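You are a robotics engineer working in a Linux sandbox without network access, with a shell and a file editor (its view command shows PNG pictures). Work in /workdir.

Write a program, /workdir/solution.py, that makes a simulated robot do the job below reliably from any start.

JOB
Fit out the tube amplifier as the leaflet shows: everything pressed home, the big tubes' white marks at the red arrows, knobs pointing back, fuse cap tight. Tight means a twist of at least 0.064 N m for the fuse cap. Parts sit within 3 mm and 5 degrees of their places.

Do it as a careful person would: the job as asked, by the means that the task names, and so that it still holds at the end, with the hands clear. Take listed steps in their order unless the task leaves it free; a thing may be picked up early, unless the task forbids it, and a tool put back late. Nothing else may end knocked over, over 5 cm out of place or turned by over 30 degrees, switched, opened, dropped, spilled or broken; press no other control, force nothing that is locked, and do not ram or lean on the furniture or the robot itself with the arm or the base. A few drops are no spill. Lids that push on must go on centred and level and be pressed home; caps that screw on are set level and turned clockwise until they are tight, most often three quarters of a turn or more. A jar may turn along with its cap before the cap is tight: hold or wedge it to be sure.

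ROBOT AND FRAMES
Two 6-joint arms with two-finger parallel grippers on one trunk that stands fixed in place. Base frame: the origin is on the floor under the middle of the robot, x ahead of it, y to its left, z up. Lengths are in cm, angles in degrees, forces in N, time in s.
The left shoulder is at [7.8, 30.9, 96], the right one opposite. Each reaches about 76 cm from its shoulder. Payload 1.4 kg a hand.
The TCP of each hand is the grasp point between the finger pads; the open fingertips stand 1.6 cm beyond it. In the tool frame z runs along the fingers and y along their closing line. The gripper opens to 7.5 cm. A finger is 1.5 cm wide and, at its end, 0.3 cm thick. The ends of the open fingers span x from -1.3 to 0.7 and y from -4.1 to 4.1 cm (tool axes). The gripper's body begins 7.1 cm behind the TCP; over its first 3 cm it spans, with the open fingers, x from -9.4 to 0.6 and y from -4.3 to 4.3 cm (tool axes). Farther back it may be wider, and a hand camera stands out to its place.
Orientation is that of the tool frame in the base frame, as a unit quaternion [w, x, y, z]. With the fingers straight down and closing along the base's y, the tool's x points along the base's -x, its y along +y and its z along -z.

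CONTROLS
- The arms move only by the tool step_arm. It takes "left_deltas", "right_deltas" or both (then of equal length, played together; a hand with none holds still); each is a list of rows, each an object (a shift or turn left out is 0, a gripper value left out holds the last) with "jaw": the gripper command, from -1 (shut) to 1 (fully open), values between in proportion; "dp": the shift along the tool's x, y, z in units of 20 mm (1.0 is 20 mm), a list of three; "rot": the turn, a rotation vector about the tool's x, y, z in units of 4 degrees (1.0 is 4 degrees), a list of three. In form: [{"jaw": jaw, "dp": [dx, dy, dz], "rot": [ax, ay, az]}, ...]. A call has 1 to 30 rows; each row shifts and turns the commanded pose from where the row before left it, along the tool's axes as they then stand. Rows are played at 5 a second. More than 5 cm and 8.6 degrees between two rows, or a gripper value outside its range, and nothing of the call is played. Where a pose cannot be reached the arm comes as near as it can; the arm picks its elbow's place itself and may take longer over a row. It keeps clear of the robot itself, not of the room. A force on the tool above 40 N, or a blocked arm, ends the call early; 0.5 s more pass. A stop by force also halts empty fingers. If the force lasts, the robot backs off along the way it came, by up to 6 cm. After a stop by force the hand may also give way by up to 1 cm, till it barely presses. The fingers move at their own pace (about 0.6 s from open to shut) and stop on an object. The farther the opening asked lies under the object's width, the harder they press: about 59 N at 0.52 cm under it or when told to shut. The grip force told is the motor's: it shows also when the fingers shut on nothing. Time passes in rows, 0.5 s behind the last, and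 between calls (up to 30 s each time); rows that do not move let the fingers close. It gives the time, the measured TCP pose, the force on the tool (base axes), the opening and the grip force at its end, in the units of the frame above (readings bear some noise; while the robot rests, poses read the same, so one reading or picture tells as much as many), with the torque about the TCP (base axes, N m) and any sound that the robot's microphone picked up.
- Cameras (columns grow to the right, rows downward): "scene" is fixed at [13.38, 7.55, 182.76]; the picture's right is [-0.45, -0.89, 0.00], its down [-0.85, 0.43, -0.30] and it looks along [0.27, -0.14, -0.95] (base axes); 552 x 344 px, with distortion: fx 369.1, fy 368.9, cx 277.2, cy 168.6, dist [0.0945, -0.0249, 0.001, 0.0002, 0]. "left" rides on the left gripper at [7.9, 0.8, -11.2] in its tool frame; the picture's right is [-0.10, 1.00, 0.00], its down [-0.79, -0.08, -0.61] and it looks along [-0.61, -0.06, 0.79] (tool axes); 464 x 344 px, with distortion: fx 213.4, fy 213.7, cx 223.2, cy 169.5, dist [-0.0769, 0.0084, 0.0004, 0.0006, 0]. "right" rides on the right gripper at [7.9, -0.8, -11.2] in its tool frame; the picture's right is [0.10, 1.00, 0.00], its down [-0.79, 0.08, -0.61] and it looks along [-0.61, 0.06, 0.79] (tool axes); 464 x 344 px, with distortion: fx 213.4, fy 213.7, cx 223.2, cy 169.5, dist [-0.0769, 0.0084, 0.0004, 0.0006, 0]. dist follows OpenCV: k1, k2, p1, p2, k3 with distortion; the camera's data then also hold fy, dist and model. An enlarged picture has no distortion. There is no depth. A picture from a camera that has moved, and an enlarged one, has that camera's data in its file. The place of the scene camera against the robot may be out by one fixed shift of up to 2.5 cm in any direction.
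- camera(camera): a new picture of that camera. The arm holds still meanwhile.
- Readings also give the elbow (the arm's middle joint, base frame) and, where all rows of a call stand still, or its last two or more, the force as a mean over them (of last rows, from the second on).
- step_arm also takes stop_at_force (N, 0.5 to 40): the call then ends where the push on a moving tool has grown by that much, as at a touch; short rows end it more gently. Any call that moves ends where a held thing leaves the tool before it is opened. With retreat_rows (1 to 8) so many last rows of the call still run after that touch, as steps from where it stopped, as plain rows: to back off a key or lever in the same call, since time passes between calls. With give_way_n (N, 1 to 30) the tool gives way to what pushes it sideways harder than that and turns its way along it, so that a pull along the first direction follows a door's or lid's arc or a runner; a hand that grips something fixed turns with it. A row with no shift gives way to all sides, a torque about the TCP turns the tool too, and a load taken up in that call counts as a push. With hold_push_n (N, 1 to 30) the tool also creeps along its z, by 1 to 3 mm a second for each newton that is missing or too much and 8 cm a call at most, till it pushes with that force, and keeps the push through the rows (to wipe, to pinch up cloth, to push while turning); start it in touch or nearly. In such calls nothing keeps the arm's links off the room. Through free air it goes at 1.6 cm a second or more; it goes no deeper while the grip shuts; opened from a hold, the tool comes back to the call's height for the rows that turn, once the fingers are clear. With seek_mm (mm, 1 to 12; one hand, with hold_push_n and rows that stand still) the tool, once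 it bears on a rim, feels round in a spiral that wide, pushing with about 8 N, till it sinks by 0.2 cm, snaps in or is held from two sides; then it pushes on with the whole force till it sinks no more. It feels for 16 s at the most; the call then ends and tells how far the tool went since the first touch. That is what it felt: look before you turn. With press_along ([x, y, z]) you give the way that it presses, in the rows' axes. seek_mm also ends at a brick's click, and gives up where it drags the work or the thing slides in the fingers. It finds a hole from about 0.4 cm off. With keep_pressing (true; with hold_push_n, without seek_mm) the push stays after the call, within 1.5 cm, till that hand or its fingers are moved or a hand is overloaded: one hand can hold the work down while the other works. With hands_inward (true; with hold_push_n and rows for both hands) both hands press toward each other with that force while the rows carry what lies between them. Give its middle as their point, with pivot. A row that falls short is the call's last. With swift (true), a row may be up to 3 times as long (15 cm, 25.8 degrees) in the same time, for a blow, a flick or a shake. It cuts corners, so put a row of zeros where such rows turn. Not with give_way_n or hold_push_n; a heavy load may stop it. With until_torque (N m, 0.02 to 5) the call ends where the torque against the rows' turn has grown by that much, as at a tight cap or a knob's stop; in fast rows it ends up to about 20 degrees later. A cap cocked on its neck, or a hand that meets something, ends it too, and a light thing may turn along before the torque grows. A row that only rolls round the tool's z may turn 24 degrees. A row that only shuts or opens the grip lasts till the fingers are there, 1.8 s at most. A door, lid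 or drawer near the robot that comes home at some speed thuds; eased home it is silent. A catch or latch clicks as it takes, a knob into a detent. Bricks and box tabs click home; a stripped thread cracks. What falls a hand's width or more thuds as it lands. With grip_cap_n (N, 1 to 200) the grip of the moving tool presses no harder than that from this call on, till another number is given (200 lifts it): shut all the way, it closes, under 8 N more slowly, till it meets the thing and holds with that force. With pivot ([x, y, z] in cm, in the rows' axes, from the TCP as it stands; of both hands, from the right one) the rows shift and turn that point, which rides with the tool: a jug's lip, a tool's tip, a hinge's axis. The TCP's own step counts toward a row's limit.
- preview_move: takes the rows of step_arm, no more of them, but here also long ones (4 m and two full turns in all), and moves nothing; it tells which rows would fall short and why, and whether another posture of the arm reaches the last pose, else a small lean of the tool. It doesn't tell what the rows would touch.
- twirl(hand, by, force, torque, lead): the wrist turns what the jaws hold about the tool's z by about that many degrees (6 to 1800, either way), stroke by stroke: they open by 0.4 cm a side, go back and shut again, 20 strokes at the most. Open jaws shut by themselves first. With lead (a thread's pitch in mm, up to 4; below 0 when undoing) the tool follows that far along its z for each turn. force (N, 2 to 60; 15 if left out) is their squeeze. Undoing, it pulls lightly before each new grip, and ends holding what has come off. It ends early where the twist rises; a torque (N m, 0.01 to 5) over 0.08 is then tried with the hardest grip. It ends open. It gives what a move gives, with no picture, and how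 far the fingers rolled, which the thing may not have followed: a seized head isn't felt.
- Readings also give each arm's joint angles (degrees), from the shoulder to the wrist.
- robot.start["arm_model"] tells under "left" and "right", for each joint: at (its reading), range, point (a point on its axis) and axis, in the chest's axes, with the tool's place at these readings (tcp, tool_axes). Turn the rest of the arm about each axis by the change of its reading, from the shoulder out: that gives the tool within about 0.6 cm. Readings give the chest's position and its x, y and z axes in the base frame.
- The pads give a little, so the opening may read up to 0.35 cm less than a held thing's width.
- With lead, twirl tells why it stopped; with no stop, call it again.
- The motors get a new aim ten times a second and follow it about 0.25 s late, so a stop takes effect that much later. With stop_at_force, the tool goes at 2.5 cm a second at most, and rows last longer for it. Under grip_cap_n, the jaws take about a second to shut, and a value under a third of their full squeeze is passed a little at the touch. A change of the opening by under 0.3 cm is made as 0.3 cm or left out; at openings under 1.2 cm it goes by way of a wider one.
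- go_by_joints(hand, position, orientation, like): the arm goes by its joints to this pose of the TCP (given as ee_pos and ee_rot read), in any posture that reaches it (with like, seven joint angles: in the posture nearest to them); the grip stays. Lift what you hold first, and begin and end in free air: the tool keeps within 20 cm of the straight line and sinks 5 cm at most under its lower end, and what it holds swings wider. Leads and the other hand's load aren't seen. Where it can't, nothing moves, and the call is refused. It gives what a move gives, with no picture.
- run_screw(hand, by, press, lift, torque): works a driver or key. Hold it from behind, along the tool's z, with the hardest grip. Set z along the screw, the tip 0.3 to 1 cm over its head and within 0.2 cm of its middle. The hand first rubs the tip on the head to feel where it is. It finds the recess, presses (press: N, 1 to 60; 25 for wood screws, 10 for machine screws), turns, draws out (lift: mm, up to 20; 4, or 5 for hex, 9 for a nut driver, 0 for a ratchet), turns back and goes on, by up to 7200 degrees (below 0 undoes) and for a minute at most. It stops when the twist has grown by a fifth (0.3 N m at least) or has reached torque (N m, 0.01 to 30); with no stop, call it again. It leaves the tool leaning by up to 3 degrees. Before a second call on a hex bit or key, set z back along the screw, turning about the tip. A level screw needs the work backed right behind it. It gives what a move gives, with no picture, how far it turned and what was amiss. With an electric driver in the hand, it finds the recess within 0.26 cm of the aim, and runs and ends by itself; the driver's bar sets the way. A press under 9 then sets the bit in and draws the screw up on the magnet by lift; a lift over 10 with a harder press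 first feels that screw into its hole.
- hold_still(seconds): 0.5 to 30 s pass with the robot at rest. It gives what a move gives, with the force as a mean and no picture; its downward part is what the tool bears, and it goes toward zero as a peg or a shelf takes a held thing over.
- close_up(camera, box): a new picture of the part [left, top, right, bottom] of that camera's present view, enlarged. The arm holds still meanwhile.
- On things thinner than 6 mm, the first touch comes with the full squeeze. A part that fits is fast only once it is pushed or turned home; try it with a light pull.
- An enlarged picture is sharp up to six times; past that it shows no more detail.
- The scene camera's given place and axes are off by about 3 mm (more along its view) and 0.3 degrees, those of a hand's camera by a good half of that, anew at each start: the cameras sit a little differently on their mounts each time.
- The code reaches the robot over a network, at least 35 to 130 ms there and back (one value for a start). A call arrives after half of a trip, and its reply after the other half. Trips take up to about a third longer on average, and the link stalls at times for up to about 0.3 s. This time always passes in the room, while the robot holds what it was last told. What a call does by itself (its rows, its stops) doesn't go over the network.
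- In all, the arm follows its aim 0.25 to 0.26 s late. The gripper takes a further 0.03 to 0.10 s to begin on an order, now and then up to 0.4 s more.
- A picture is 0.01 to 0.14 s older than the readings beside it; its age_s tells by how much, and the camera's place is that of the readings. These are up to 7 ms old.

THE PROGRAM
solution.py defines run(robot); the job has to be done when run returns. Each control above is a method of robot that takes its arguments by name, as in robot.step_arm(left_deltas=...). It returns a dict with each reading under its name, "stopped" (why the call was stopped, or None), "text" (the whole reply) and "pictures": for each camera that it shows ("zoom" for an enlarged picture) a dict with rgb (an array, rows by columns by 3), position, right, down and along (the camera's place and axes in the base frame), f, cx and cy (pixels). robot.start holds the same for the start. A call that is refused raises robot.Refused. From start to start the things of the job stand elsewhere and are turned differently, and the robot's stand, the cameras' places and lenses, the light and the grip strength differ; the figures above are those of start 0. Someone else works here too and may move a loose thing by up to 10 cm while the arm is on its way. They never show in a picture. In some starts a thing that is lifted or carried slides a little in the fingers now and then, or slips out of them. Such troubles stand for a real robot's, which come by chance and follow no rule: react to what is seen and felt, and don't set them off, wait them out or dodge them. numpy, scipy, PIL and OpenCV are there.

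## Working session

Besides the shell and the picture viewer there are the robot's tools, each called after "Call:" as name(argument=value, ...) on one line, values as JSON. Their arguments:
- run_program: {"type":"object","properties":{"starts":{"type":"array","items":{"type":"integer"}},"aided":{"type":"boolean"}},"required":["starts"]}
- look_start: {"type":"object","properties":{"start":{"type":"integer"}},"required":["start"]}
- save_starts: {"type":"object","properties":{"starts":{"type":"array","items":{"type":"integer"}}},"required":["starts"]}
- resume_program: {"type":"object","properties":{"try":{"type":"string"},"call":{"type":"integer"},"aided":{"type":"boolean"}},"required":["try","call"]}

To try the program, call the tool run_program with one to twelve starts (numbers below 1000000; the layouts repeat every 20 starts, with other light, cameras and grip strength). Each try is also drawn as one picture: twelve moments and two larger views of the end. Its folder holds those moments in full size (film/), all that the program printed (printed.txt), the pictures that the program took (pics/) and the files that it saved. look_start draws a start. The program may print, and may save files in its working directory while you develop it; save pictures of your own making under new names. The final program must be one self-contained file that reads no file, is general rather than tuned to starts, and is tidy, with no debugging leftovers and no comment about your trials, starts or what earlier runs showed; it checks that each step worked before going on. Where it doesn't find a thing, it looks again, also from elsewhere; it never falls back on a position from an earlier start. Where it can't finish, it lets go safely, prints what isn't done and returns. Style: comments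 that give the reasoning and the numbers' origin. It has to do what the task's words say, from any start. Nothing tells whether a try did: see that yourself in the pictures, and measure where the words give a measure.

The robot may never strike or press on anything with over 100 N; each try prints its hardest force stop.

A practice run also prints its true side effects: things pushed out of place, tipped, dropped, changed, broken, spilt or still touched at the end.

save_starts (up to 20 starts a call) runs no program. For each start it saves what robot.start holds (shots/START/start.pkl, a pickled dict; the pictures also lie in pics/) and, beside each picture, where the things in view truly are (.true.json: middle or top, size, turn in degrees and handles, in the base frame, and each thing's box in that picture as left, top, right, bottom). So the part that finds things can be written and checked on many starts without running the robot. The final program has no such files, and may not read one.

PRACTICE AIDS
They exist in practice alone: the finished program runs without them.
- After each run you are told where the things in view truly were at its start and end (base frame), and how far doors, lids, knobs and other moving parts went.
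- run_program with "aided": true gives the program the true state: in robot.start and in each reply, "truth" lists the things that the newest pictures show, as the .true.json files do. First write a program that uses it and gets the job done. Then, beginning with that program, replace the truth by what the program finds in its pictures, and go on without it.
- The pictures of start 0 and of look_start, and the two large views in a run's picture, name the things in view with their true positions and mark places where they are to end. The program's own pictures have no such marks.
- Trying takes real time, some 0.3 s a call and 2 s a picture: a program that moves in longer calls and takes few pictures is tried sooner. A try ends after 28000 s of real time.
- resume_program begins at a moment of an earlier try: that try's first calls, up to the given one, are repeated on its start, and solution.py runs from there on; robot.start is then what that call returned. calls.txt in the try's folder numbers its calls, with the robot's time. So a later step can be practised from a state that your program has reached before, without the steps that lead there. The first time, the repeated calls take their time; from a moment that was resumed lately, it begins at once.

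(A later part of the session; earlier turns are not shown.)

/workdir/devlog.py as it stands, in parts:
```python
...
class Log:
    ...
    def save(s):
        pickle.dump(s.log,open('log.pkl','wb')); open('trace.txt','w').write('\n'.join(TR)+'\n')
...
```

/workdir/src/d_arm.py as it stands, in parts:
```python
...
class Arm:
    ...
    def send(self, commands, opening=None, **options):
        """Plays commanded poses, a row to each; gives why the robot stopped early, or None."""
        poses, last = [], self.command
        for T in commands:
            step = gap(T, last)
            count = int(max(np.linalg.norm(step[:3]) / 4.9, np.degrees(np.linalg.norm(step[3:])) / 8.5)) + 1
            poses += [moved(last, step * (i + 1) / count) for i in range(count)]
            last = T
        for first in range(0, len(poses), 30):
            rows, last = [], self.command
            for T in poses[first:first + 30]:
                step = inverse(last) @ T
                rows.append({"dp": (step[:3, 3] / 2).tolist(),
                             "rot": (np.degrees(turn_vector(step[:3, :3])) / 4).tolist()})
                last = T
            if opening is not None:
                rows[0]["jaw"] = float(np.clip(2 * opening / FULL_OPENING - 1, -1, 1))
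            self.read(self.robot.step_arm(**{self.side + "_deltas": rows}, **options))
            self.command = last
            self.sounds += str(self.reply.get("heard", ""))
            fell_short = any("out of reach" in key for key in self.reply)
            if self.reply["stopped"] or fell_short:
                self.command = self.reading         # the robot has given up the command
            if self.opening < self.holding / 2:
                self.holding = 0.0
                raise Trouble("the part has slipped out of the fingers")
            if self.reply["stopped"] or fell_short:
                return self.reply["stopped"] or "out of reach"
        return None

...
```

```bash
cd /workdir && cat src/g_job.py
```

```text
# ------------------------------------------------------------------ knowing where the parts are

STANDING = spreads(0.3, 0.15, 1.0, 8)       # how widely a standing part is looked for


class Part:
    """One part, with its pose in the kit's frame and that pose's covariance."""

    def __init__(self, kind, T):
        self.kind, self.pose = kind, T
        self.covariance = spreads(0.3, 0.06, 0.5, 6)
        self.marked = False         # whether the pose's x is known to point to the mark
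        self.place = None           # the socket, holder or shaft that it has been put on
        self.fast = False           # whether it has snapped home there, or is screwed tight

    def post(self):
        x, y, z = self.pose[:3, 3]
        return x, y, self.kind.radius, z, z + self.kind.length

    def yaw(self):
        return yaw_of(self.pose)

    def distance(self, other):
        return np.linalg.norm((self.pose - other.pose)[:2, 3])


def hull(kind, T, low=0.0, high=None, margin=0.0):
    """Points round a part's outside, from one height to another."""
    high = kind.length if high is None else high
    angle = np.arange(8) * np.pi / 4
    ring = (kind.radius + margin) * np.stack([np.cos(angle), np.sin(angle), 0 * angle], 1)
    return apply(T, np.vstack([ring + z * UP for z in np.linspace(low - margin, high + margin, int(high - low) + 2)]))


@dataclass
class Sighting:
    pose: np.ndarray
    covariance: np.ndarray
    marked: bool            # whether the mark was read
    fit: Fit                # how well the part's edges, the mark's apart, agree with the pictures


def measure(kind, guess, shots, view, search, marks):
    """Looks for a part round a guess, as widely as the covariance search says, and for its mark if asked to.

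    Gives a Sighting, or None if it isn't there.
    """
    zero, model = np.zeros(6), part_model(kind, guess, view)
    near = fit_edges(shots, model, zero, zero, np.linalg.inv(search), (10, 5, 3))
    far = locate_edges(shots, model, zero, search, 45)
    fit = far if far.beats(near) else near
    if fit.share < 0.55 or fit.hits < 18:
        return None
    found, sight, information = moved(guess, fit.x), unit(guess[:3, 3] - view.eye), fit.information
    degrees = find_mark(kind, found, shots[-1], view) if marks and kind.mark is not None else None
    if degrees is not None:
        found = found @ pose(turn_z(degrees))
        marked = fit_edges(shots, part_model(kind, found, view, True), zero, zero, np.linalg.inv(search), (8, 5, 3))
        found, information = moved(found, marked.x), marked.information
    # The parts are not quite round, so their size gives the distance only to 1.2 mm; the thin fuse's to 3.5 mm.
    covariance = np.linalg.inv(information) + spreads(0.025, 0.025, 0.6, 0.6)
    covariance[:3, :3] += (0.35 if kind is FUSE else 0.12) ** 2 * np.outer(sight, sight)
    return Sighting(found, covariance, degrees is not None, fit)


def slid_pose(kind, guess, tool, shot, view):
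    """The pose that best fits a held part, which may have slid from the guess between the pads and swung about them.

    A part's rims look alike, so one search would settle on the wrong one: each starts from another height, down
    to where the fingertips would lose its top.
    """
    x, y, z = tool[:3, :3].T
    search = spreads(0.06, 0.06, 1, 1)
    search[:3, :3] += 0.3 ** 2 * (np.outer(x, x) + np.outer(z, z))
    swing = np.radians(7) * np.r_[np.cross(y, (guess - tool)[:3, 3]), y]
    search += np.outer(swing, swing)
    starts = [lifted(guess, -drop) for drop in np.arange(-0.6, kind.length - FITTINGS[kind].grip + 1, 0.6)]
    fits = [(locate_edges([shot], part_model(kind, T, view), np.zeros(6), search, 45), T) for T in starts]
    fit, T = max(fits, key=lambda entry: entry[0].hits)
    return moved(T, fit.x)


def blend(T, covariance, found, noise):
    """A pose and its covariance after a measurement, and how many spreads that lay from what was expected."""
    step, precision = gap(found, T), np.linalg.inv(covariance + noise)
    gain = covariance @ precision
    return moved(T, gain @ step), covariance - gain @ covariance, np.sqrt(step @ precision @ step)


class Hold:
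    """A part in a hand, with its pose in the tool frame."""

    def __init__(self, arm, part, tilt, end):
        self.arm, self.part, self.origin = arm, part, part.pose
        self.tilt, self.end = tilt, end         # the hand's tilt, and the yaw that the part is to end with
        self.slid = False
        self.returning = False                  # whether it is on its way back to where it stood
        self.inside = self.expected = self.taken = inverse(arm.tool()) @ part.pose
        # Closing shifts the part along the closing line and stands it parallel to the pads.
        self.covariance = np.diag(np.r_[0.05, 0.25, 0.05, np.radians([1.5, 1.0, 1.5])] ** 2)

    def pose(self):
        return self.arm.tool() @ self.inside

    def foot(self):
        return self.pose()[:3, 3]

    def shift(self):
        """How far the foot has moved against the fingers since they closed."""
        return np.linalg.norm((self.inside - self.taken)[:3, 3])

    def tool(self, xy, z, lean=(0, 0, 0)):
        """The tool's pose that stands the part with its foot here, upright or leaning by a rotation vector."""
        tool = pose(turn(lean) @ turn_z(self.end), (*xy, z)) @ inverse(self.inside)
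        if self.slid and self.arm.ease(tool) < 10:
            raise Trouble(f"the {self.part.kind.name} has slid too far in the fingers for the arm to make up for it")
        return tool

    def update(self, found, noise):
        """Views from the same hand share their errors, so only the newest is blended with what the grasp told."""
        tool = self.arm.tool()
        inward = np.kron(np.eye(2), tool[:3, :3].T)
        found, noise = inverse(tool) @ found, inward @ noise @ inward.T
        self.inside, _, surprise = blend(self.expected, self.covariance, found, noise)
        if surprise > 4.5:
            self.expected, self.covariance, _ = blend(self.expected, 400 * self.covariance, found, noise)
            self.inside, self.slid = self.expected, True


# ------------------------------------------------------------------ the job

@dataclass
class Fitting:
    """How one kind is held and put in; heights were found by touch, in the kit's frame."""
    grip: float             # the TCP's height over the foot
    back: float             # how far the TCP stays short of the axis, where only the fingertips reach the part
    width: float            # what the gripper reads on it
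    rim: float              # the foot's height where it meets its place
    home: float             # and where it is home
    yaw: float = None       # where its mark has to point
    short: float = 0.0      # how far over home it is let go, where the fingertips can't follow it all the way


FITTINGS = {OUTPUT: Fitting(4.56, 0.0, 3.0, 1.45, 0.1, 180.0), RECTIFIER: Fitting(4.56, 0.0, 3.0, 1.45, 0.1, 180.0),
            DRIVER: Fitting(3.56, 0.0, 1.94, 0.9, 0.2), SHIELD: Fitting(4.26, 0.0, 2.44, 5.3, 0.0),
            FUSE: Fitting(3.61, 0.4, 0.48, 2.22, 0.0, short=0.45), CAP: Fitting(2.35, 0.3, 1.96, 2.2, 1.45),
            KNOB: Fitting(2.45, 0.4, 2.0, 1.3, 0.27, 0.0)}
# The leaflet's steps. Within each, the places farthest from the working hand come first.
STEPS = ([(OUTPUT, xy) for xy in OUTPUT_SOCKETS] + [(RECTIFIER, RECTIFIER_SOCKET)]
         + [(DRIVER, xy) for xy in DRIVER_SOCKETS] + [(SHIELD, xy) for xy in DRIVER_SOCKETS]
         + [(FUSE, FUSE_HOLDER), (CAP, FUSE_HOLDER)] + [(KNOB, xy) for xy in SHAFTS])
# Where the left hand looks over its end of the mat from: place, yaw, tilt. The right hand mirrors these.
LOOKOUTS = [((-13, 20, 15), 0, 10), ((-13, 27, 11), 0, 5), ((-10, 16, 11), 50, 5), ((-9, 33, 11), -55, 5)]
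HEADROOM = 2.6      # under a carried part until it has been looked at: 0.6 for the arm's error, the rest for a slide


def grasp(part, yaw, tilt):
    fitting = FITTINGS[part.kind]
    return pose(hand_rotation(yaw, tilt), part.pose[:3, 3] + fitting.grip * UP - fitting.back * turn_z(yaw)[:, 0])


def hover_height(kind):
    """How far over the grasp the fingertips are clear of the part's top."""
    return max(4.0, kind.length - FITTINGS[kind].grip + 2.4)


class Job:
    def __init__(self, robot):
        self.robot, self.parts, self.hold, self.faults = robot, [], None, []
        self.arms, self.working = [Arm(robot, side) for side in ("left", "right")], None

    def find_kit(self):
        """By the scene camera; by each hand's own where an arm hides the kit from it, or it stands too far off."""
        shot = Shot(self.robot.start["pictures"]["scene"])
        camera = find_kit(shot, 0.3)
        for arm in self.arms:
            if camera is None:
                arm.find_kit()
                self.park(arm)
            else:       # the scene camera's place is up to 2.5 cm out
                arm.calibration.place(shot.told @ inverse(camera), 1.2, 0.6, 0.3)

    def posts(self, but=None):
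        held = self.hold and self.hold.part
        return [part.post() for part in self.parts if part is not but and part is not held]

    def loose(self, kind):
        return [part for part in self.parts if part.kind is kind and part.place is None]

    def missing(self):
        kinds = [kind for kind, _ in STEPS]
        return [kind for kind in FITTINGS if sum(part.kind is kind for part in self.parts) < kinds.count(kind)]

    # -- getting about

    def go(self, arm, tool, opening=None):
        if self.working not in (None, arm):
            self.park(self.working)
        self.working = arm
        way = route(arm, tool, self.posts(), hull(self.hold.part.kind, self.hold.inside) if self.hold else ())
        if way is None:
            raise Trouble("there is no free way")
        arm.travel(way, opening=opening)

    def park(self, arm):
        """Takes a hand back in front of its shoulder, well over the table."""
        self.go(arm, inverse(arm.calibration.kit) @ arm.mirrored((27, 42, 99), 0, 20))
        self.working = None

    # -- looking

    def look(self, arm):
        """Checks the arm's calibration against the kit; gives the pictures, or None if the kit wasn't made out."""
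        shots, posts = arm.pictures(), self.posts()
        if self.hold:
            x, y, z = self.hold.foot()
            posts.append((x, y, self.hold.part.kind.radius, z, z + self.hold.part.kind.length))
        landmarks = []
        if self.hold and self.hold.part.kind is SHIELD:     # the hand is too high to see much of the kit but its tubes
            for part in self.parts:
                if part.fast:
                    T = pose(None, (*part.place, FITTINGS[part.kind].home))
                    view = View(arm.camera(), [post for post in posts if post != part.post()], arm.covered)
                    edges = part_edges(part.kind, apply(inverse(T), view.eye), 0.3).placed(T)
                    landmarks.append(edges[view.sees(edges.points)])
        return shots if arm.locate(shots, posts, landmarks) else None

    def close_ups(self, arm, kind, T):
        """The whole part, and for a long one its lower end too, where the mark and the sharpest edges are."""
        heights = (kind.length, 3.6) if kind.length > 7 else (kind.length,)
        return [arm.close_up(hull(kind, T, 0, height, 0.35)) for height in heights]

    def inspect(self, arm, part):
        """Measures a standing part anew; False if it isn't where it was."""
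        view = View(arm.camera(), self.posts(part), arm.covered)
        # Glare bends a knob's bar by up to 5 degrees in views flatter than 37 degrees.
        marks = part.kind is not KNOB or unit(part.pose[:3, 3] - view.eye)[2] < -0.6
        seen = measure(part.kind, part.pose, self.close_ups(arm, part.kind, part.pose), view, STANDING, marks)
        if seen is None:
            return False
        if seen.marked and not part.marked:
            part.pose, part.marked = part.pose @ pose(turn_z(yaw_of(seen.pose) - part.yaw())), True
        prior = part.covariance + spreads(0.03, 0.02, 0.1, 0.1)
        T, covariance, surprise = blend(part.pose, prior, seen.pose, seen.covariance)
        if surprise > 4.5:      # it has been nudged or turned
            prior = spreads(1.0, 0.08, 0.7, 40 if seen.marked else 1)
            T, covariance, _ = blend(part.pose, prior, seen.pose, seen.covariance)
        part.pose, part.covariance = T, covariance
        return True

    def bar(self, arm, knob):
        """Where a knob's bar points as seen from between the fingers, or NaN; good only to compare like views."""
        view = View(arm.camera(), self.posts(knob), arm.covered)
        seen = measure(KNOB, knob.pose, self.close_ups(arm, KNOB, knob.pose), view, STANDING, True)
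        return yaw_of(seen.pose) if seen and seen.marked else np.nan

    def recheck(self, arm, shots, parts):
        """Measures those of the parts that are in good view, and forgets any that is gone."""
        for part in parts:
            view = View(arm.camera(), self.posts(part), arm.covered)
            in_picture = shots[0].holds(shots[0].pixels(apply(view.inward, hull(part.kind, part.pose)))).all()
            near = np.linalg.norm(part.pose[:3, 3] - view.eye) < 38
            if in_picture and near and in_sight(part.kind, part.pose, view) > 0.65 and not self.inspect(arm, part):
                self.parts.remove(part)

    def search(self, arm, shots):
        """Finds parts that aren't known yet, in the view from where the arm stands."""
        view = View(arm.camera(), self.posts(), arm.covered)
        mat, ranked = mat_colour(shots[0], view), []
        precision = np.linalg.inv(spreads(0.15, 0.1, 0.7, 4))
        for shot in shots[1:] + [arm.picture(box) for box in CORNERS]:
            for score, kind, T in candidates(shot, view, self.missing()):
                # Tubes and fuse can hardly stand anywhere but in their stands.
                score += 0.0 if kind.stand is None else 0.25 if within(T[:2, 3], STANDS[kind.stand], -0.5) else -0.25
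                score -= 0.1 * off_colour(kind, T, shot, view, mat)
                if score > 0.35 and in_sight(kind, T, view) > 0.55:
                    fit = fit_edges([shot], part_model(kind, T, view), np.zeros(6), np.zeros(6), precision, (5, 3))
                    if fit.hits >= 18:
                        ranked.append((score + fit.share, Part(kind, pose(None, T[:3, 3] + fit.x[:3] * [1, 1, 0]))))
        # True parts reach 1.4 to 1.9; look-alikes stay under 1.3 unless they lie on a true part.
        for merit, part in sorted(ranked, key=lambda entry: -entry[0]):
            apart = all(part.distance(other) > part.kind.radius + other.kind.radius for other in self.parts)
            if merit > 1.38 and part.kind in self.missing() and apart:
                view = View(view.camera, self.posts(), arm.covered)
                if in_sight(part.kind, part.pose, view) > 0.5 and self.inspect(arm, part):
< truncated lines 288-441 >
...[np.linspace(-0.6, 0.6, 41)] * 2, indexing="ij"), -1)
        sight = unit(place - arm.camera()[:2, 3])
        distance = np.hypot(grid @ sight / 0.1, grid @ [-sight[1], sight[0]] / 0.06)
        belief, bias = (1 + distance ** 2 / 4) ** -2.5, np.zeros(2)
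        for _ in range(12):
            aim = grid.reshape(-1, 2)[cv2.GaussianBlur(belief, (0, 0), 2.5).argmax()] - bias
            arm.glide(hold.tool(place + aim, rim + 0.6), 0.5)
            arm.settle(hold.tool(place + aim, rim + 0.6))
            self.watch()
            arm.land(hold.tool(place + aim, rim), hold.inside[:3, 3])
            landed = hold.foot()[:2] - place
            if hold.foot()[2] > rim - 0.35:     # a light push lets the chamfer lead it in
                arm.aim(arm.commanded_angles() + arm.strain(-4 * UP, hold.inside[:3, 3]), 2)
            sunk = hold.foot()[2] < rim - 0.35
            if sunk and np.linalg.norm(hold.foot()[:2] - place) < 0.5:
                return
            arm.relax()
            if sunk or np.linalg.norm(landed - aim) > 0.6:
                raise Trouble(f"the {hold.part.kind.name} has come down beside its place")
            belief *= 1 - 0.85 * np.exp(-(np.linalg.norm(grid - landed, axis=2) / 0.12) ** 4)
            bias += 0.4 * (landed - aim - bias)
        raise Trouble(f"the {hold.part.kind.name} won't go in")

    def hook_on(self, place, rim):
        """Sets the cap on its neck, which has no chamfer and less play than the arm's error.

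        The cap goes over the fuse leaning, its far side low. It is eased away until the fuse stops it, and drawn
        back under a light shake: the low side of its bore then catches behind the neck and centres on it.
        """
        hold, arm, place = self.hold, self.hold.arm, np.array(place)
        over = FUSE.length + 0.5
        self.go(arm, hold.tool(place, over + 1.2))
        self.watch()
        away = turn_z(arm.facing())[:, 0]
        across = np.cross(UP, away)
        for aside in (0, 0, 0.08, -0.08, 0, 0.15, -0.15):
            arm.glide(hold.tool(place, over), 0.5)
            arm.settle(hold.tool(place, over), rows=8)
            self.watch()
            if hold.slid:       # only the fingertips hold it, so it may swing in them
                raise Trouble("the fuse cap has shifted in the fingers")
            aim = place + (0.05 * away + aside * across)[:2]
            arm.send(arm.line(hold.tool(aim, rim - 0.1, np.radians(12) * across), 0.3))
            if hold.foot()[2] < rim + 0.5:      # else it stands on the fuse
                pushes = np.interp(range(13), [0, 3, 9], [1.5, 1.5, -3.5])
                aims = [arm.q + arm.strain(push * away - 4 * UP, hold.inside[:3, 3]) for push in pushes]
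                arm.send(arm.shake(aims, [0.8] * 12 + [0]))
                arm.relax()
            if hold.foot()[2] < rim - 0.1:      # level again, and a push to be sure: the neck goes in by 4.5 mm
                arm.send(arm.line(hold.tool(place, rim - 0.45), 0.3, 2))
                arm.send(arm.shake([arm.q + arm.strain(-4 * UP, hold.inside[:3, 3])] * 7, [0.6] * 6 + [0]))
                on = hold.foot()[2] < rim - 0.27
                arm.relax()
                if on:
                    return
            arm.send(arm.line(lifted(arm.tool(), 1.0), 0.3))
            if hold.foot()[2] < rim + 0.1 and arm.force[2] < -4:        # the thread holds it already
                arm.relax()
                return
        raise Trouble("the fuse cap won't go on")

    def screw(self):
        """Turns the cap clockwise, stroke by stroke, until it is tight; it takes three turns of 1 mm each.

        The fingers are the torque limiter: they slip at 0.0053 N m for each newton of grip, so 40 N give 0.2 N m,
        three times what is asked. A cap that still runs reads 0.06 N m at most, all of it the joints' friction;
        a reading over 0.125 at the end of a stroke therefore shows the 0.064 N m. Two in a row are waited for.
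        """
        hold, arm, part = self.hold, self.hold.arm, self.hold.part
        width, turned, tight = FITTINGS[CAP].width, 0, 0
        part.pose, part.covariance = pose(None, (*part.place, FITTINGS[CAP].home + 0.3)), spreads(0.3, 0.3, 2, 4)
        first, last, tilt = self.sweep(arm, part, [hold.tilt], 120)
        arm.grip(width + 1.4)
        self.hold = None

        def swing(to):
            start = arm.facing()
            arm.move(arm.follow(lambda t: grasp(part, start + (to - start) * t, tilt), int(abs(to - start) / 5.3) + 3))

        while tight < 2 and turned < 1800:
            swing(first)
            self.look(arm)
            arm.settle(grasp(part, first, tilt), rows=6)
            arm.grip(0, 40 if turned < 1400 else None)
            if abs(arm.opening - width) > 0.3:
                break
            part.pose = pose(None, (*part.place, max(FITTINGS[CAP].home, part.pose[2, 3] - 0.1 * (first - last) / 360)))
            swing(last)
            turned, tight = turned + first - last, tight + 1 if arm.moment[2] > 0.125 else 0
            arm.grip(width + 1.4)
        part.fast = tight == 2
        arm.grip(width + 1.4)
        arm.rise(hover_height(CAP))

    def lower(self):
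        """Lets the part down into its place as far as it goes without force. One that binds is shaken free, since
        under a hard push it would come loose all at once and strike home."""
        hold, arm, fitting = self.hold, self.hold.arm, FITTINGS[self.hold.part.kind]
        for _ in range(4):
            arm.send(arm.line(hold.tool(hold.foot()[:2], fitting.home + fitting.short), 0.5))
            if hold.foot()[2] < fitting.home + fitting.short + 1.2:
                return
            arm.relax()
            arm.send(arm.shake([arm.q + arm.strain(-3 * UP, hold.inside[:3, 3])] * 9, [1.0] * 8 + [0]))
            arm.relax()

    def press(self):
        """Presses until the part snaps home. The fits take up to 25 N; beyond 30 N the part slides in the fingers."""
        hold, arm = self.hold, self.hold.arm
        rest = arm.commanded_angles()
        for force in (10, 18):
            if "snap" in arm.sounds or arm.aim(rest + arm.strain(-force * UP, hold.inside[:3, 3])):
                break
            # These pushes bend the arm by 0.6 cm at most; if it gives farther, the part isn't in its place.
            miss = hold.foot() - (*hold.part.place, FITTINGS[hold.part.kind].home)
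            if "snap" not in arm.sounds and max(np.linalg.norm(miss[:2]), -miss[2]) > 1.3:
                hold.part.place = None
                raise Trouble(f"the {hold.part.kind.name} has missed its place")
        if "snap" not in arm.sounds:
            arm.bear_down((20, 26, 30, 30))
        for each in self.arms:
            each.calibration.nudged()

    def release(self):
        """Takes the load off, opens the fingers a little and lifts them off the part."""
        hold, arm, part = self.hold, self.hold.arm, self.hold.part
        arm.relax()
        part.fast = part.fast or "snap" in arm.sounds
        part.pose, part.covariance, self.hold = hold.pose(), spreads(0.3, 0.3, 2, 4), None
        if part.place:
            z = FITTINGS[part.kind].home if part.fast or part.kind is FUSE else part.pose[2, 3]
            part.pose = pose(turn_z(part.yaw()), (*part.place, z))
        arm.grip(FITTINGS[part.kind].width + 0.8)
        arm.rise(hover_height(part.kind))

    def set_down(self, yaw):
        """Stands the held part where it was taken from, turned as near to this yaw as the hand has room for."""
        hold, arm, stand = self.hold, self.hold.arm, STANDS.get(self.hold.part.kind.stand)
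        *xy, z = hold.origin[:3, 3]
        ends = [end for end in yaw + np.array([0, -20, 20, -40, 40, -60, 60])
                if self.stance(arm, pose(turn_z(end), (*xy, z)) @ inverse(hold.inside), HEADROOM, arm.opening + 0.8,
                               self.posts()) > -np.inf]
        hold.end, hold.returning = ends[0] if ends else yaw, True
        if stand and within(np.array(xy), stand, 0):    # a big tube's spigot goes 4.3 mm in before its pins have to
            self.enter(xy, stand[5] - 0.43 * (hold.part.kind in BIG_TUBES))
        else:
            self.go(arm, hold.tool(xy, z + HEADROOM))
            self.watch()
        arm.send(arm.line(hold.tool(xy, z - 0.1), 0.3))
        if hold.foot()[2] > z + 0.4:
            raise Trouble(f"the {hold.part.kind.name} won't stand where it stood")
        self.release()

    def turn_round(self, part):
        """Turns a part where it stands, when its mark can't be seen or the hand couldn't bring it to point right."""
        arm = self.nearest_arms(part)[0]
        first, last, tilt = self.sweep(arm, part, (25, 35, 45), 90)
        if part.marked and wrap(FITTINGS[part.kind].yaw - part.yaw()) > 0:
            first, last = last, first
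        self.take(arm, part, first, tilt, part.yaw())
        self.set_down(part.yaw() + last - first)
        self.look(arm)
        self.inspect(arm, part)

    def examine(self, arm, part):
        """Measures a part on its place; also from above and from the sides, until it and a knob's bar are made out."""
        others = [lifted(grasp(part, yaw, tilt), up)
                  for yaw, tilt, up in ((arm.facing(), 40, 7), (-35, 30, 6), (35, 30, 6))]
        seen, part.marked = False, part.kind is not KNOB and part.marked
        for tool in [None] + others:
            if tool is not None:
                if self.stance(arm, tool, 0, arm.opening, self.posts()) < 1:
                    continue
                self.go(arm, tool)
            self.look(arm)
            seen |= self.inspect(arm, part)
            if seen and (part.marked or part.kind is not KNOB):
                return
        if not seen and not part.fast:
            self.parts.remove(part)
            raise Trouble(f"the {part.kind.name} isn't in its place")

    def aim_knob(self):
        """For a knob that has slid in the fingers. It locks as it snaps home, so it is let go on its shaft first,
        looked at from above and taken again, until it points right."""
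        arm, part, yaw, tilt = self.hold.arm, self.hold.part, self.hold.arm.facing(), self.hold.tilt
        for _ in range(3):
            arm.glide(self.hold.tool(part.place, min(self.hold.foot()[2], FITTINGS[KNOB].home + 0.45)))
            self.release()
            self.examine(arm, part)
            right = abs(part.yaw() - FITTINGS[KNOB].yaw) < 2.5
            self.take(arm, part, yaw, tilt, FITTINGS[KNOB].yaw)
            if right or part.fast:
                return

    def check(self, arm, part):
        """Whether a part that has been let go sits as it should; 3 mm and 5 degrees are allowed."""
        fitting = FITTINGS[part.kind]
        self.examine(arm, part)
        if not (part.fast or part.kind is FUSE) or part.pose[2, 3] > fitting.home + 0.27:
            part.fast = False
            if part.pose[2, 3] > fitting.rim - 0.2:     # it only stands on the rim, and has to be set in anew
                part.place = None
            raise Trouble(f"the {part.kind.name} isn't home")
        off = 0.0 if fitting.yaw is None else abs(wrap(part.yaw() - fitting.yaw))
        if off > 4.7:
            self.faults.append(f"the {part.kind.name} at {part.place} points {off:.0f} degrees off")

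    def fit(self, kind, place):
        """One step of the leaflet, from wherever an earlier attempt at it has left off."""
        if self.hold and (self.hold.slid or self.hold.returning):       # better stood back and taken afresh
            self.set_down(self.hold.part.yaw())
        if self.hold is None:
            if self.missing():
                self.survey()
            parts = [part for part in self.parts if part.kind is kind and part.place == place] or self.loose(kind)
            choice = self.choose(parts, place)
            if choice is None:
                if parts and kind.mark is not None and parts[0].place is None:
                    self.turn_round(parts[0])
                raise Trouble(f"no {kind.name} could be taken to its place")
            self.take(*choice)
        arm, part = self.hold.arm, self.hold.part
        if part.place is None:
            arm.rise(3.5, 0.6)
            if kind in BIG_TUBES:       # these are long enough to slide down by more than the room left under them
                self.watch()
            (self.hook_on if kind is CAP else self.enter)(place, FITTINGS[kind].rim)
            part.place = place
        if kind is CAP:
            self.screw()
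        else:
            if kind is KNOB and self.hold.slid:
                self.aim_knob()
            if kind in BIG_TUBES:       # the shaking may have rolled it a little, and once home it is locked
                arm.relax()
                self.watch()
            self.lower()
            if kind is not FUSE and not part.fast:      # the fuse just stands in its holder
                if self.hold.shift() > 2.5 and "snap" not in arm.sounds:
                    raise Trouble(f"the {kind.name} is held too high up to be pressed")
                self.press()
            self.release()
        self.check(arm, part)

    def recover(self):
        """Takes the load off the working hand and lifts it clear.

        A part that has slipped out must be found again. One that is in its place is let go there, to be taken afresh.
        """
        arm, hold = self.working, self.hold
        if arm is None:
            return
        arm.relax()
        if hold and not arm.holding:
            self.parts.remove(hold.part)
            self.hold = None
        elif hold and hold.part.place:
            return self.release()
        elif not hold and arm.opening < FULL_OPENING / 2:
            arm.grip(arm.opening + 0.8)
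        arm.rise(2)

    def attempt(self, action, *arguments, times=6):
        """Gives None once the action has worked, else what was last in its way."""
        for _ in range(times):
            try:
                return action(*arguments)
            except (Trouble, self.robot.Refused) as error:
                trouble = error
            with suppress(Trouble, self.robot.Refused):
                self.recover()
        return trouble

    def finish(self):
        if self.hold:
            self.set_down(self.hold.part.yaw())
        if self.working:
            self.park(self.working)


def run(robot):
    job = Job(robot)
    try:
        job.find_kit()
    except (Trouble, robot.Refused) as trouble:
        print(f"Nothing is done: {trouble}.")
        return
    for index, (kind, place) in enumerate(STEPS):
        trouble = job.attempt(job.fit, kind, place)
        if trouble:
            print(f"Stopped: {trouble}. Not fitted: {', '.join(kind.name for kind, _ in STEPS[index:])}.")
            break
    else:
        print("; ".join(["All parts are home and the fuse cap is tight"] + job.faults) + ".")
    trouble = job.attempt(job.finish, times=3)
    if trouble:
        print(f"The hands are not clear: {trouble}.")
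```

```bash
cd /workdir && sed -n 500,903p runs/035_start201/calls.txt | awk '{printf "%s:%s:%s ", $1,$2,$4} END{print ""}' | sed 's/step_arm/s/g; s/close_up/z/g; s/camera/c/g' | fold -w 200; ls runs/035_start201/pics | tail -70 | tr '\n' ' '
```

```text
500:695.2:s 501:698.4:s 502:700.2:s 503:702.0:s 504:703.6:s 505:706.0:s 506:706.1:c 507:706.2:z 508:706.5:z 509:708.8:s 510:712.0:s 511:713.5:s 512:715.4:s 513:716.9:s 514:719.4:s 515:719.4:c 516:719.
5:z 517:719.9:z 518:722.1:s 519:725.4:s 520:726.9:s 521:728.7:s 522:730.3:s 523:732.7:s 524:732.8:c 525:732.9:z 526:733.2:z 527:735.5:s 528:738.7:s 529:740.2:s 530:742.0:s 531:743.6:s 532:746.0:s 533:
746.1:c 534:746.2:z 535:746.5:z 536:748.7:s 537:751.9:s 538:753.5:s 539:755.3:s 540:756.9:s 541:758.5:s 542:760.7:s 543:762.4:s 544:762.5:c 545:762.6:z 546:763.6:s 547:763.6:c 548:763.7:z 549:764.0:z 
550:765.7:s 551:768.1:s 552:768.2:c 553:768.3:z 554:768.6:z 555:770.9:s 556:774.1:s 557:775.7:s 558:777.5:s 559:779.0:s 560:781.4:s 561:781.5:c 562:781.6:z 563:781.9:z 564:784.4:s 565:787.5:s 566:789.
1:s 567:791.0:s 568:792.5:s 569:795.0:s 570:795.0:c 571:795.1:z 572:795.4:z 573:797.9:s 574:801.1:s 575:802.7:s 576:804.5:s 577:806.1:s 578:808.5:s 579:808.5:c 580:808.6:z 581:808.9:z 582:811.2:s 583:
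814.4:s 584:816.1:s 585:817.9:s 586:819.5:s 587:821.9:s 588:822.0:c 589:822.1:z 590:822.3:z 591:824.8:s 592:828.0:s 593:829.6:s 594:831.4:s 595:833.0:s 596:835.5:s 597:835.5:c 598:835.6:z 599:835.9:z 
600:838.1:s 601:841.4:s 602:843.1:s 603:844.9:s 604:846.4:s 605:848.9:s 606:848.9:c 607:849.0:z 608:849.3:z 609:851.5:s 610:854.7:s 611:856.3:s 612:858.1:s 613:859.7:s 614:861.3:s 615:863.5:s 616:865.
2:s 617:865.3:c 618:865.4:z 619:865.7:z 620:867.3:s 621:869.7:s 622:869.8:c 623:869.9:z 624:870.2:z 625:872.4:s 626:875.6:s 627:877.2:s 628:879.0:s 629:880.6:s 630:883.0:s 631:883.1:c 632:883.2:z 633:
883.4:z 634:885.7:s 635:888.9:s 636:890.5:s 637:892.3:s 638:893.9:s 639:896.3:s 640:896.4:c 641:896.4:z 642:896.7:z 643:899.2:s 644:902.4:s 645:904.0:s 646:905.8:s 647:907.4:s 648:909.8:s 649:909.9:c 
650:910.0:z 651:910.2:z 652:912.7:s 653:916.0:s 654:917.5:s 655:919.4:s 656:921.0:s 657:923.3:s 658:923.4:c 659:923.5:z 660:923.8:z 661:926.1:s 662:929.3:s 663:931.1:s 664:932.9:s 665:934.5:s 666:936.
9:s 667:937.0:c 668:937.0:z 669:937.3:z 670:939.6:s 671:943.0:s 672:944.6:s 673:946.4:s 674:948.0:s 675:950.4:s 676:950.4:c 677:950.5:z 678:950.8:z 679:953.1:s 680:956.3:s 681:957.9:s 682:959.7:s 683:
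961.3:s 684:962.9:s 685:965.1:s 686:966.8:s 687:966.9:c 688:966.9:z 689:967.2:z 690:968.9:s 691:971.3:s 692:971.3:c 693:971.4:z 694:971.7:z 695:973.7:s 696:976.9:s 697:978.5:s 698:980.3:s 699:981.9:s 
700:984.3:s 701:984.4:c 702:984.5:z 703:984.8:z 704:987.2:s 705:990.4:s 706:992.0:s 707:993.8:s 708:995.4:s 709:997.8:s 710:997.9:c 711:998.0:z 712:998.2:z 713:1000.7:s 714:1003.9:s 715:1005.6:s 716:1
007.4:s 717:1009.0:s 718:1011.4:s 719:1011.5:c 720:1011.5:z 721:1011.8:z 722:1014.3:s 723:1017.5:s 724:1019.1:s 725:1020.9:s 726:1022.5:s 727:1024.9:s 728:1025.0:c 729:1025.1:z 730:1025.3:z 731:1027.6
:s 732:1030.8:s 733:1032.4:s 734:1034.2:s 735:1035.8:s 736:1038.3:s 737:1038.3:c 738:1038.4:z 739:1038.7:z 740:1041.2:s 741:1044.4:s 742:1046.0:s 743:1047.8:s 744:1049.4:s 745:1051.8:s 746:1051.8:c 74
7:1051.9:z 748:1052.2:z 749:1054.5:s 750:1057.7:s 751:1059.3:s 752:1061.1:s 753:1062.7:s 754:1064.5:s 755:1066.7:s 756:1068.4:s 757:1068.5:c 758:1068.5:z 759:1068.8:z 760:1070.7:s 761:1073.0:s 762:107
3.1:c 763:1073.2:z 764:1073.5:z 765:1076.0:s 766:1079.2:s 767:1080.8:s 768:1082.6:s 769:1084.2:s 770:1086.6:s 771:1086.7:c 772:1086.7:z 773:1087.0:z 774:1089.5:s 775:1092.7:s 776:1094.2:s 777:1096.0:s
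 778:1097.6:s 779:1100.0:s 780:1100.2:c 781:1100.2:z 782:1100.5:z 783:1102.8:s 784:1106.0:s 785:1107.6:s 786:1109.4:s 787:1111.0:s 788:1113.4:s 789:1113.5:c 790:1113.6:z 791:1113.9:z 792:1116.0:s 793:
1119.2:s 794:1120.7:s 795:1122.5:s 796:1124.2:s 797:1126.7:s 798:1126.7:c 799:1126.8:z 800:1127.1:z 801:1129.6:s 802:1132.8:s 803:1134.3:s 804:1136.2:s 805:1137.8:s 806:1140.2:s 807:1140.2:c 808:1140.
3:z 809:1140.6:z 810:1143.1:s 811:1146.3:s 812:1147.8:s 813:1149.6:s 814:1151.2:s 815:1153.6:s 816:1153.7:c 817:1153.8:z 818:1154.1:z 819:1156.5:s 820:1159.7:s 821:1161.3:s 822:1163.1:s 823:1164.7:s 8
24:1166.3:s 825:1168.5:s 826:1170.3:s 827:1170.4:c 828:1170.5:z 829:1170.8:z 830:1172.4:s 831:1174.8:s 832:1174.9:c 833:1175.0:z 834:1175.3:z 835:1177.3:s 836:1180.5:s 837:1182.1:s 838:1183.9:s 839:11
85.5:s 840:1187.9:s 841:1188.0:c 842:1188.1:z 843:1188.4:z 844:1190.9:s 845:1194.1:s 846:1195.7:s 847:1197.5:s 848:1199.1:s 849:1201.5:s 850:1201.5:c 851:1201.6:z 852:1201.9:z 853:1204.2:s 854:1207.4:
s 855:1208.9:s 856:1210.8:s 857:1212.4:s 858:1214.8:s 859:1214.8:c 860:1214.9:z 861:1215.2:z 862:1217.7:s 863:1221.0:s 864:1222.6:s 865:1224.4:s 866:1226.0:s 867:1228.5:s 868:1228.6:c 869:1228.7:z 870
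:1229.0:z 871:1231.2:s 872:1234.4:s 873:1236.0:s 874:1237.8:s 875:1239.5:s 876:1241.8:s 877:1241.9:c 878:1242.0:z 879:1242.3:z 880:1244.6:s 881:1247.8:s 882:1249.4:s 883:1251.2:s 884:1252.8:s 885:1255
.2:s 886:1255.3:c 887:1255.4:z 888:1255.7:z 889:1257.9:s 890:1261.1:s 891:1262.7:s 892:1264.5:s 893:1266.1:s 894:1267.7:s 895:1272.9:s 896:1273.0:c 897:1273.1:z 898:1273.5:z 899:1277.0:s 900:1278.6:s 
901:1279.8:s 902:1282.0:s 903:1286.5:s 
854_zoom.json 854_zoom.png 855_zoom.json 855_zoom.png 862_left.json 862_left.png 863_zoom.json 863_zoom.png 864_zoom.json 864_zoom.png 872_left.json 872_left.png 873_zoom.json 873_zoom.png 874_zoom.json 874_zoom.png 883_left.json 883_left.png 884_zoom.json 884_zoom.png 885_zoom.json 885_zoom.png 888_left.json 888_left.png 889_zoom.json 889_zoom.png 890_zoom.json 890_zoom.png 897_left.json 897_left.png 898_zoom.json 898_zoom.png 899_zoom.json 899_zoom.png 906_left.json 906_left.png 907_zoom.json 907_zoom.png 908_zoom.json 908_zoom.png 916_left.json 916_left.png 917_zoom.json 917_zoom.png 918_zoom.json 918_zoom.png 925_left.json 925_left.png 926_zoom.json 926_zoom.png 927_zoom.json 927_zoom.png 934_left.json 934_left.png 935_zoom.json 935_zoom.png 936_zoom.json 936_zoom.png 943_left.json 943_left.png 944_zoom.json 944_zoom.png 945_zoom.json 945_zoom.png 954_left.json 954_left.png 955_zoom.json 955_zoom.png 956_zoom.json 956_zoom.png 
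```

```bash
cd /workdir && sed -n 380,500p runs/035_start201/calls.txt | awk '{printf "%s:%s:%s ", $1,$2,$4} END{print ""}' | sed 's/step_arm/s/g; s/close_up/z/g; s/camera/c/g' | fold -w 200; ls runs/035_start201/pics | grep png | awk -F_ '$1>440 && $1<600' | tr '\n' ' '; cat mont.py; sed -n 286,445p src/g_job.py
```

```text
380:521.3:s 381:522.7:s 382:524.9:s 383:526.5:s 384:527.7:s 385:528.9:s 386:530.5:s 387:531.9:s 388:534.0:s 389:534.1:c 390:534.2:z 391:534.4:z 392:544.6:s 393:544.6:c 394:544.7:z 395:544.9:z 396:545.
2:z 397:547.3:s 398:549.7:s 399:549.8:c 400:549.9:z 401:550.0:z 402:552.9:s 403:555.8:s 404:557.0:s 405:559.2:s 406:562.9:s 407:563.0:c 408:563.1:z 409:563.9:z 410:566.2:s 411:569.4:s 412:569.5:c 413:
569.5:z 414:570.2:z 415:574.1:s 416:575.3:s 417:577.9:s 418:579.3:s 419:580.7:s 420:582.9:s 421:584.5:s 422:585.7:s 423:587.2:s 424:588.4:s 425:590.6:s 426:590.8:c 427:590.8:z 428:591.0:z 429:599.7:s 
430:603.5:s 431:603.6:c 432:603.7:z 433:603.8:z 434:604.0:z 435:606.1:s 436:608.5:s 437:608.5:c 438:608.6:z 439:609.0:z 440:611.8:s 441:614.6:s 442:615.8:s 443:618.0:s 444:620.3:s 445:620.4:c 446:620.
5:z 447:620.8:z 448:622.8:s 449:626.0:s 450:626.1:c 451:626.2:z 452:626.5:z 453:630.3:s 454:632.0:s 455:633.5:s 456:634.8:s 457:637.0:s 458:637.0:c 459:637.1:z 460:637.3:z 461:643.5:s 462:643.6:c 463:
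643.7:z 464:643.8:z 465:645.9:s 466:648.3:s 467:648.4:c 468:648.5:z 469:648.6:z 470:651.5:s 471:652.7:s 472:654.9:s 473:660.8:s 474:660.9:c 475:661.0:z 476:661.3:z 477:663.0:s 478:665.4:s 479:665.5:c 
480:665.6:z 481:665.9:z 482:668.2:s 483:671.4:s 484:673.1:s 485:674.9:s 486:676.5:s 487:678.9:s 488:679.0:c 489:679.1:z 490:679.5:z 491:681.8:s 492:685.0:s 493:686.5:s 494:688.4:s 495:689.9:s 496:692.
3:s 497:692.4:c 498:692.5:z 499:692.8:z 500:695.2:s 
441_right.png 442_zoom.png 443_zoom.png 449_right.png 450_zoom.png 451_zoom.png 454_right.png 455_zoom.png 456_zoom.png 469_right.png 470_zoom.png 471_zoom.png 474_left.png 475_zoom.png 476_zoom.png 477_zoom.png 481_left.png 482_zoom.png 483_zoom.png 489_left.png 490_zoom.png 491_zoom.png 494_left.png 495_zoom.png 496_zoom.png 502_left.png 503_zoom.png 504_zoom.png 507_left.png 508_zoom.png 509_zoom.png 512_left.png 513_zoom.png 514_zoom.png 519_left.png 520_zoom.png 521_zoom.png 524_left.png 525_zoom.png 526_zoom.png 534_left.png 535_zoom.png 536_zoom.png 543_left.png 544_zoom.png 545_zoom.png 552_left.png 553_zoom.png 554_zoom.png 562_left.png 563_zoom.png 564_zoom.png 571_left.png 572_zoom.png 573_zoom.png 580_left.png 581_zoom.png 582_zoom.png 592_left.png 593_zoom.png 595_left.png 596_zoom.png 597_zoom.png import sys
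from PIL import Image, ImageDraw
def mont(files,out,cols=3,scale=1.0,label=True):
    ims=[Image.open(f).convert('RGB') for f in files]
    w=int(max(i.width for i in ims)*scale);h=int(max(i.height for i in ims)*scale)
    rows=(len(ims)+cols-1)//cols
    W=Image.new('RGB',(w*cols,h*rows))
    for k,i in enumerate(ims):
        i=i.resize((int(i.width*scale),int(i.height*scale)),Image.LANCZOS)
        if label: ImageDraw.Draw(i).text((2,2),files[k].split('/')[-1],fill=(0,255,0))
        W.paste(i,((k%cols)*w,(k//cols)*h))
    W.save(out)
if __name__=='__main__':
    mont(sys.argv[4:],sys.argv[1],int(sys.argv[2]),float(sys.argv[3]))
                view = View(view.camera, self.posts(), arm.covered)
                if in_sight(part.kind, part.pose, view) > 0.5 and self.inspect(arm, part):
                    self.parts.append(part)

    def survey_from(self, arm, lookout):
        self.go(arm, arm.mirrored(*lookout), FULL_OPENING)
        shots = self.look(arm)
        if shots is None:
            return
        self.recheck(arm, shots, [part for part in self.parts if part.place is None])
        if self.missing():
            self.search(arm, shots)

    def survey(self):
        """Looks over both ends of the mat, from more sides while a part is missing."""
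        arms = self.arms[::-1] if self.working in (None, self.arms[1]) else self.arms
        for lookouts in (LOOKOUTS[:2], LOOKOUTS[2:]):
            for arm in arms:
                for lookout in lookouts:
                    self.survey_from(arm, lookout)
                if not self.missing():
                    return
            arms = arms[::-1]

    def watch(self):
        """Checks the arm's calibration and how the part lies in the fingers."""
        hold, arm, kind = self.hold, self.hold.arm, self.hold.part.kind
        shots = self.look(arm) or [arm.picture(MIDDLE)]
        view, guesses = View(arm.camera(), self.posts()), [hold.pose()]
        other = slid_pose(kind, arm.tool() @ hold.taken, arm.tool(), shots[-1], view)
        if np.linalg.norm(np.cross((other - hold.pose())[:3, 3], unit(hold.foot() - view.eye))) > 0.25:
            guesses.append(other)
        best, search = None, spreads(0.3, 0.3, 3, 6)
        for guess in guesses:
            seen = measure(kind, guess, self.close_ups(arm, kind, guess), view, search, kind is not KNOB)
            if seen and (best is None or seen.fit.beats(best.fit)):
                best = seen
        if best:
            hold.update(best.pose, best.covariance)
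        elif kind is not FUSE:      # little shows of the fuse, and the grasp alone places it well enough
            raise Trouble(f"the {kind.name} can't be made out in the fingers")

    # -- planning

    def stance(self, arm, tool, up, opening, posts):
        """How good a pose is for the hand to come down to from up cm above: room round it and ease of the joints."""
        facing, place = (arm.calibration.kit @ tool)[:2, 2:].T
        if unit(facing) @ unit(place - arm.chain.points[0, :2]) < -0.3:     # the fingers would point at the shoulder
            return -np.inf
        room = clearance(apply(tool, hand_points(opening)), posts)
        if room < 0.35:
            return -np.inf
        degrees = arm.ease(tool)
        degrees = min(degrees, arm.ease(lifted(tool, up))) if degrees > 14 else degrees
        return min(room, 1.3) + min(degrees, 50) / 100 if degrees > 14 else -np.inf

    def plans(self, arm, part, place):
        """(merit, yaw, tilt, the part's yaw at its place) for the ways to take a part there with this arm."""
        kind, fitting = part.kind, FITTINGS[part.kind]
        posts, up = self.posts(part), hover_height(kind)
        around = [post for post in posts if np.hypot(post[0] - place[0], post[1] - place[1]) > 0.5]
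        ends = part.yaw() + np.array([0, -20, 20, -45, 45, -90, 90]) if fitting.yaw is None else [fitting.yaw]
        descent = fitting.rim + HEADROOM - fitting.home
        for tilt in (25, 30, 35, 40, 45, 50):
            for yaw in range(-180, 180, 10):
                tool = grasp(part, yaw, tilt)
                taking = self.stance(arm, tool, up, fitting.width + 1.3, posts)
                if taking == -np.inf:
                    continue
                sight = in_sight(kind, part.pose, View(lifted(tool, up) @ arm.calibration.camera_mount(), posts))
                for end in ends:
                    seated = pose(turn_z(end - part.yaw()), (*place, fitting.home + fitting.short))
                    there = seated @ pose(None, -part.pose[:3, 3]) @ tool
                    putting = self.stance(arm, there, descent, fitting.width + 0.7, around)
                    if putting > -np.inf:
                        cost = abs(tilt - 35) / 100 + abs(wrap(end - part.yaw())) / 60 * (fitting.yaw is None)
                        merit = min(taking, putting) + 0.2 * max(taking, putting) + min(sight, 0.75) - cost
                        yield merit, yaw, tilt, end
                        if end == part.yaw():
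                            break

    def nearest_arms(self, part):
        def from_shoulder(arm):
            return np.linalg.norm((arm.calibration.kit @ part.pose)[:3, 3] - arm.chain.points[0])
        return sorted(self.arms, key=from_shoulder)

    def choose(self, parts, place):
        """The arm, part and way of holding that suit a place best, or None."""
        for rank in (0, 1):
            options = []
            for part in parts:
                if part.marked or part.kind.mark is None:
                    arm = self.nearest_arms(part)[rank]
                    options += [(merit, arm, part, *way) for merit, *way in self.plans(arm, part, place)]
            if options:
                return max(options, key=lambda option: option[0])[1:]
        return None

    def sweep(self, arm, part, tilts, most):
        """(first yaw, last yaw, tilt) of the widest clockwise turn, up to most degrees, that a part can be given."""
        posts = [post for post in self.posts(part) if np.hypot(*(post[:2] - part.pose[:2, 3])) > 0.5]
        spans, opening = [], FITTINGS[part.kind].width + 1.4
        for tilt in tilts:
            merits = []
            for yaw in range(-180, 180, 10):
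                merit = self.stance(arm, grasp(part, yaw, tilt), hover_height(part.kind), opening, posts)
                merits = (merits + [merit])[-most // 10 - 1:] if merit > 0.7 else []
                if len(merits) > 1:
                    spans.append((len(merits) + min(merits) / 2, yaw, yaw - 10 * (len(merits) - 1), tilt))
        if not spans:
            raise Trouble(f"there is no room to turn the {part.kind.name}")
        return max(spans)[1:]

    # -- handling

    def take(self, arm, part, yaw, tilt, end):
        """Closes the fingers on a standing part, after a last look at it and its neighbours."""
        fitting, known = FITTINGS[part.kind], len(self.parts)
        self.go(arm, lifted(grasp(part, yaw, tilt), hover_height(part.kind)), fitting.width + 1.3)
        shots = self.look(arm)
        if not self.inspect(arm, part) and part.place is None:
            self.parts.remove(part)
        elif shots:
            self.recheck(arm, shots, [other for other in self.parts
                                      if other is not part and other.place is None and part.distance(other) < 9])
        room = clearance(apply(grasp(part, yaw, tilt), hand_points(arm.opening)), self.posts(part))
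        if len(self.parts) < known or room < 0.1:
            raise Trouble("a part isn't where it was")
        arm.glide(grasp(part, yaw, tilt))
        arm.settle(grasp(part, yaw, tilt), rows=8)
        self.look(arm)
        self.inspect(arm, part)
        for _ in range(3):
            if np.linalg.norm(gap(grasp(part, yaw, tilt), arm.tool())[:3]) < 0.15:
                break
            arm.settle(grasp(part, yaw, tilt), rows=10)
        # A knob rolls if one finger meets it first. Over the light chassis reflections hide its bar, so this is the
        # last chance to see that; a tube's mark stays in sight. Two readings of the bar agree to about 0.7 degrees.
        bar = self.bar(arm, part) if part.kind is KNOB and part.place is None else np.nan
        arm.grip(0)
        rolled = np.isfinite(bar) and abs(wrap(self.bar(arm, part) - bar)) > 1.65
        if rolled or abs(arm.opening - fitting.width) > 0.3:
            part.covariance = spreads(0.3, 0.06, 0.5, 6)
            arm.grip(fitting.width + 1.3)
            arm.rise(hover_height(part.kind))
            raise Trouble(f"the fingers didn't close squarely on the {part.kind.name}")
        arm.holding, arm.sounds = arm.opening, ""
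        self.hold = Hold(arm, part, tilt, end)

    def enter(self, place, rim):
        """Sets the held part into a hole: lands it, and if it stays on the rim, tries where the hole is likeliest."""
        hold, arm, place = self.hold, self.hold.arm, np.array(place)
        self.go(arm, hold.tool(place, rim + HEADROOM))
        self.watch()
        # Pictures place the part to 0.6 mm across the line of sight and 1 mm along it; the chamfers take 1.2 mm.
        grid = np.stack(np.meshgrid(*[np.linspace(-0.6, 0.6, 41)] * 2, indexing="ij"), -1)
        sight = unit(place - arm.camera()[:2, 3])
        distance = np.hypot(grid @ sight / 0.1, grid @ [-sight[1], sight[0]] / 0.06)
        belief, bias = (1 + distance ** 2 / 4) ** -2.5, np.zeros(2)
        for _ in range(12):
```

```bash
cd /workdir && P=runs/035_start201/pics; python3 - <<'E'
from PIL import Image, ImageDraw
P='runs/035_start201/pics/'
fs=['494_left','496_zoom','503_zoom','504_zoom','507_left','509_zoom','519_left','520_zoom','521_zoom','526_zoom','536_zoom','545_zoom']
W=Image.new('RGB',(464*4,400*3))
for k,f in enumerate(fs):
    i=Image.open(P+f+'.png').convert('RGB').rotate(180)
    s=min(464/i.width,400/i.height); i=i.resize((int(i.width*s),int(i.height*s)),Image.LANCZOS)
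    ImageDraw.Draw(i).text((2,2),f,fill=(0,255,0))
    W.paste(i,((k%4)*464,(k//4)*400))
W.save('v/a.png')
E
```

```text
(no output)
```

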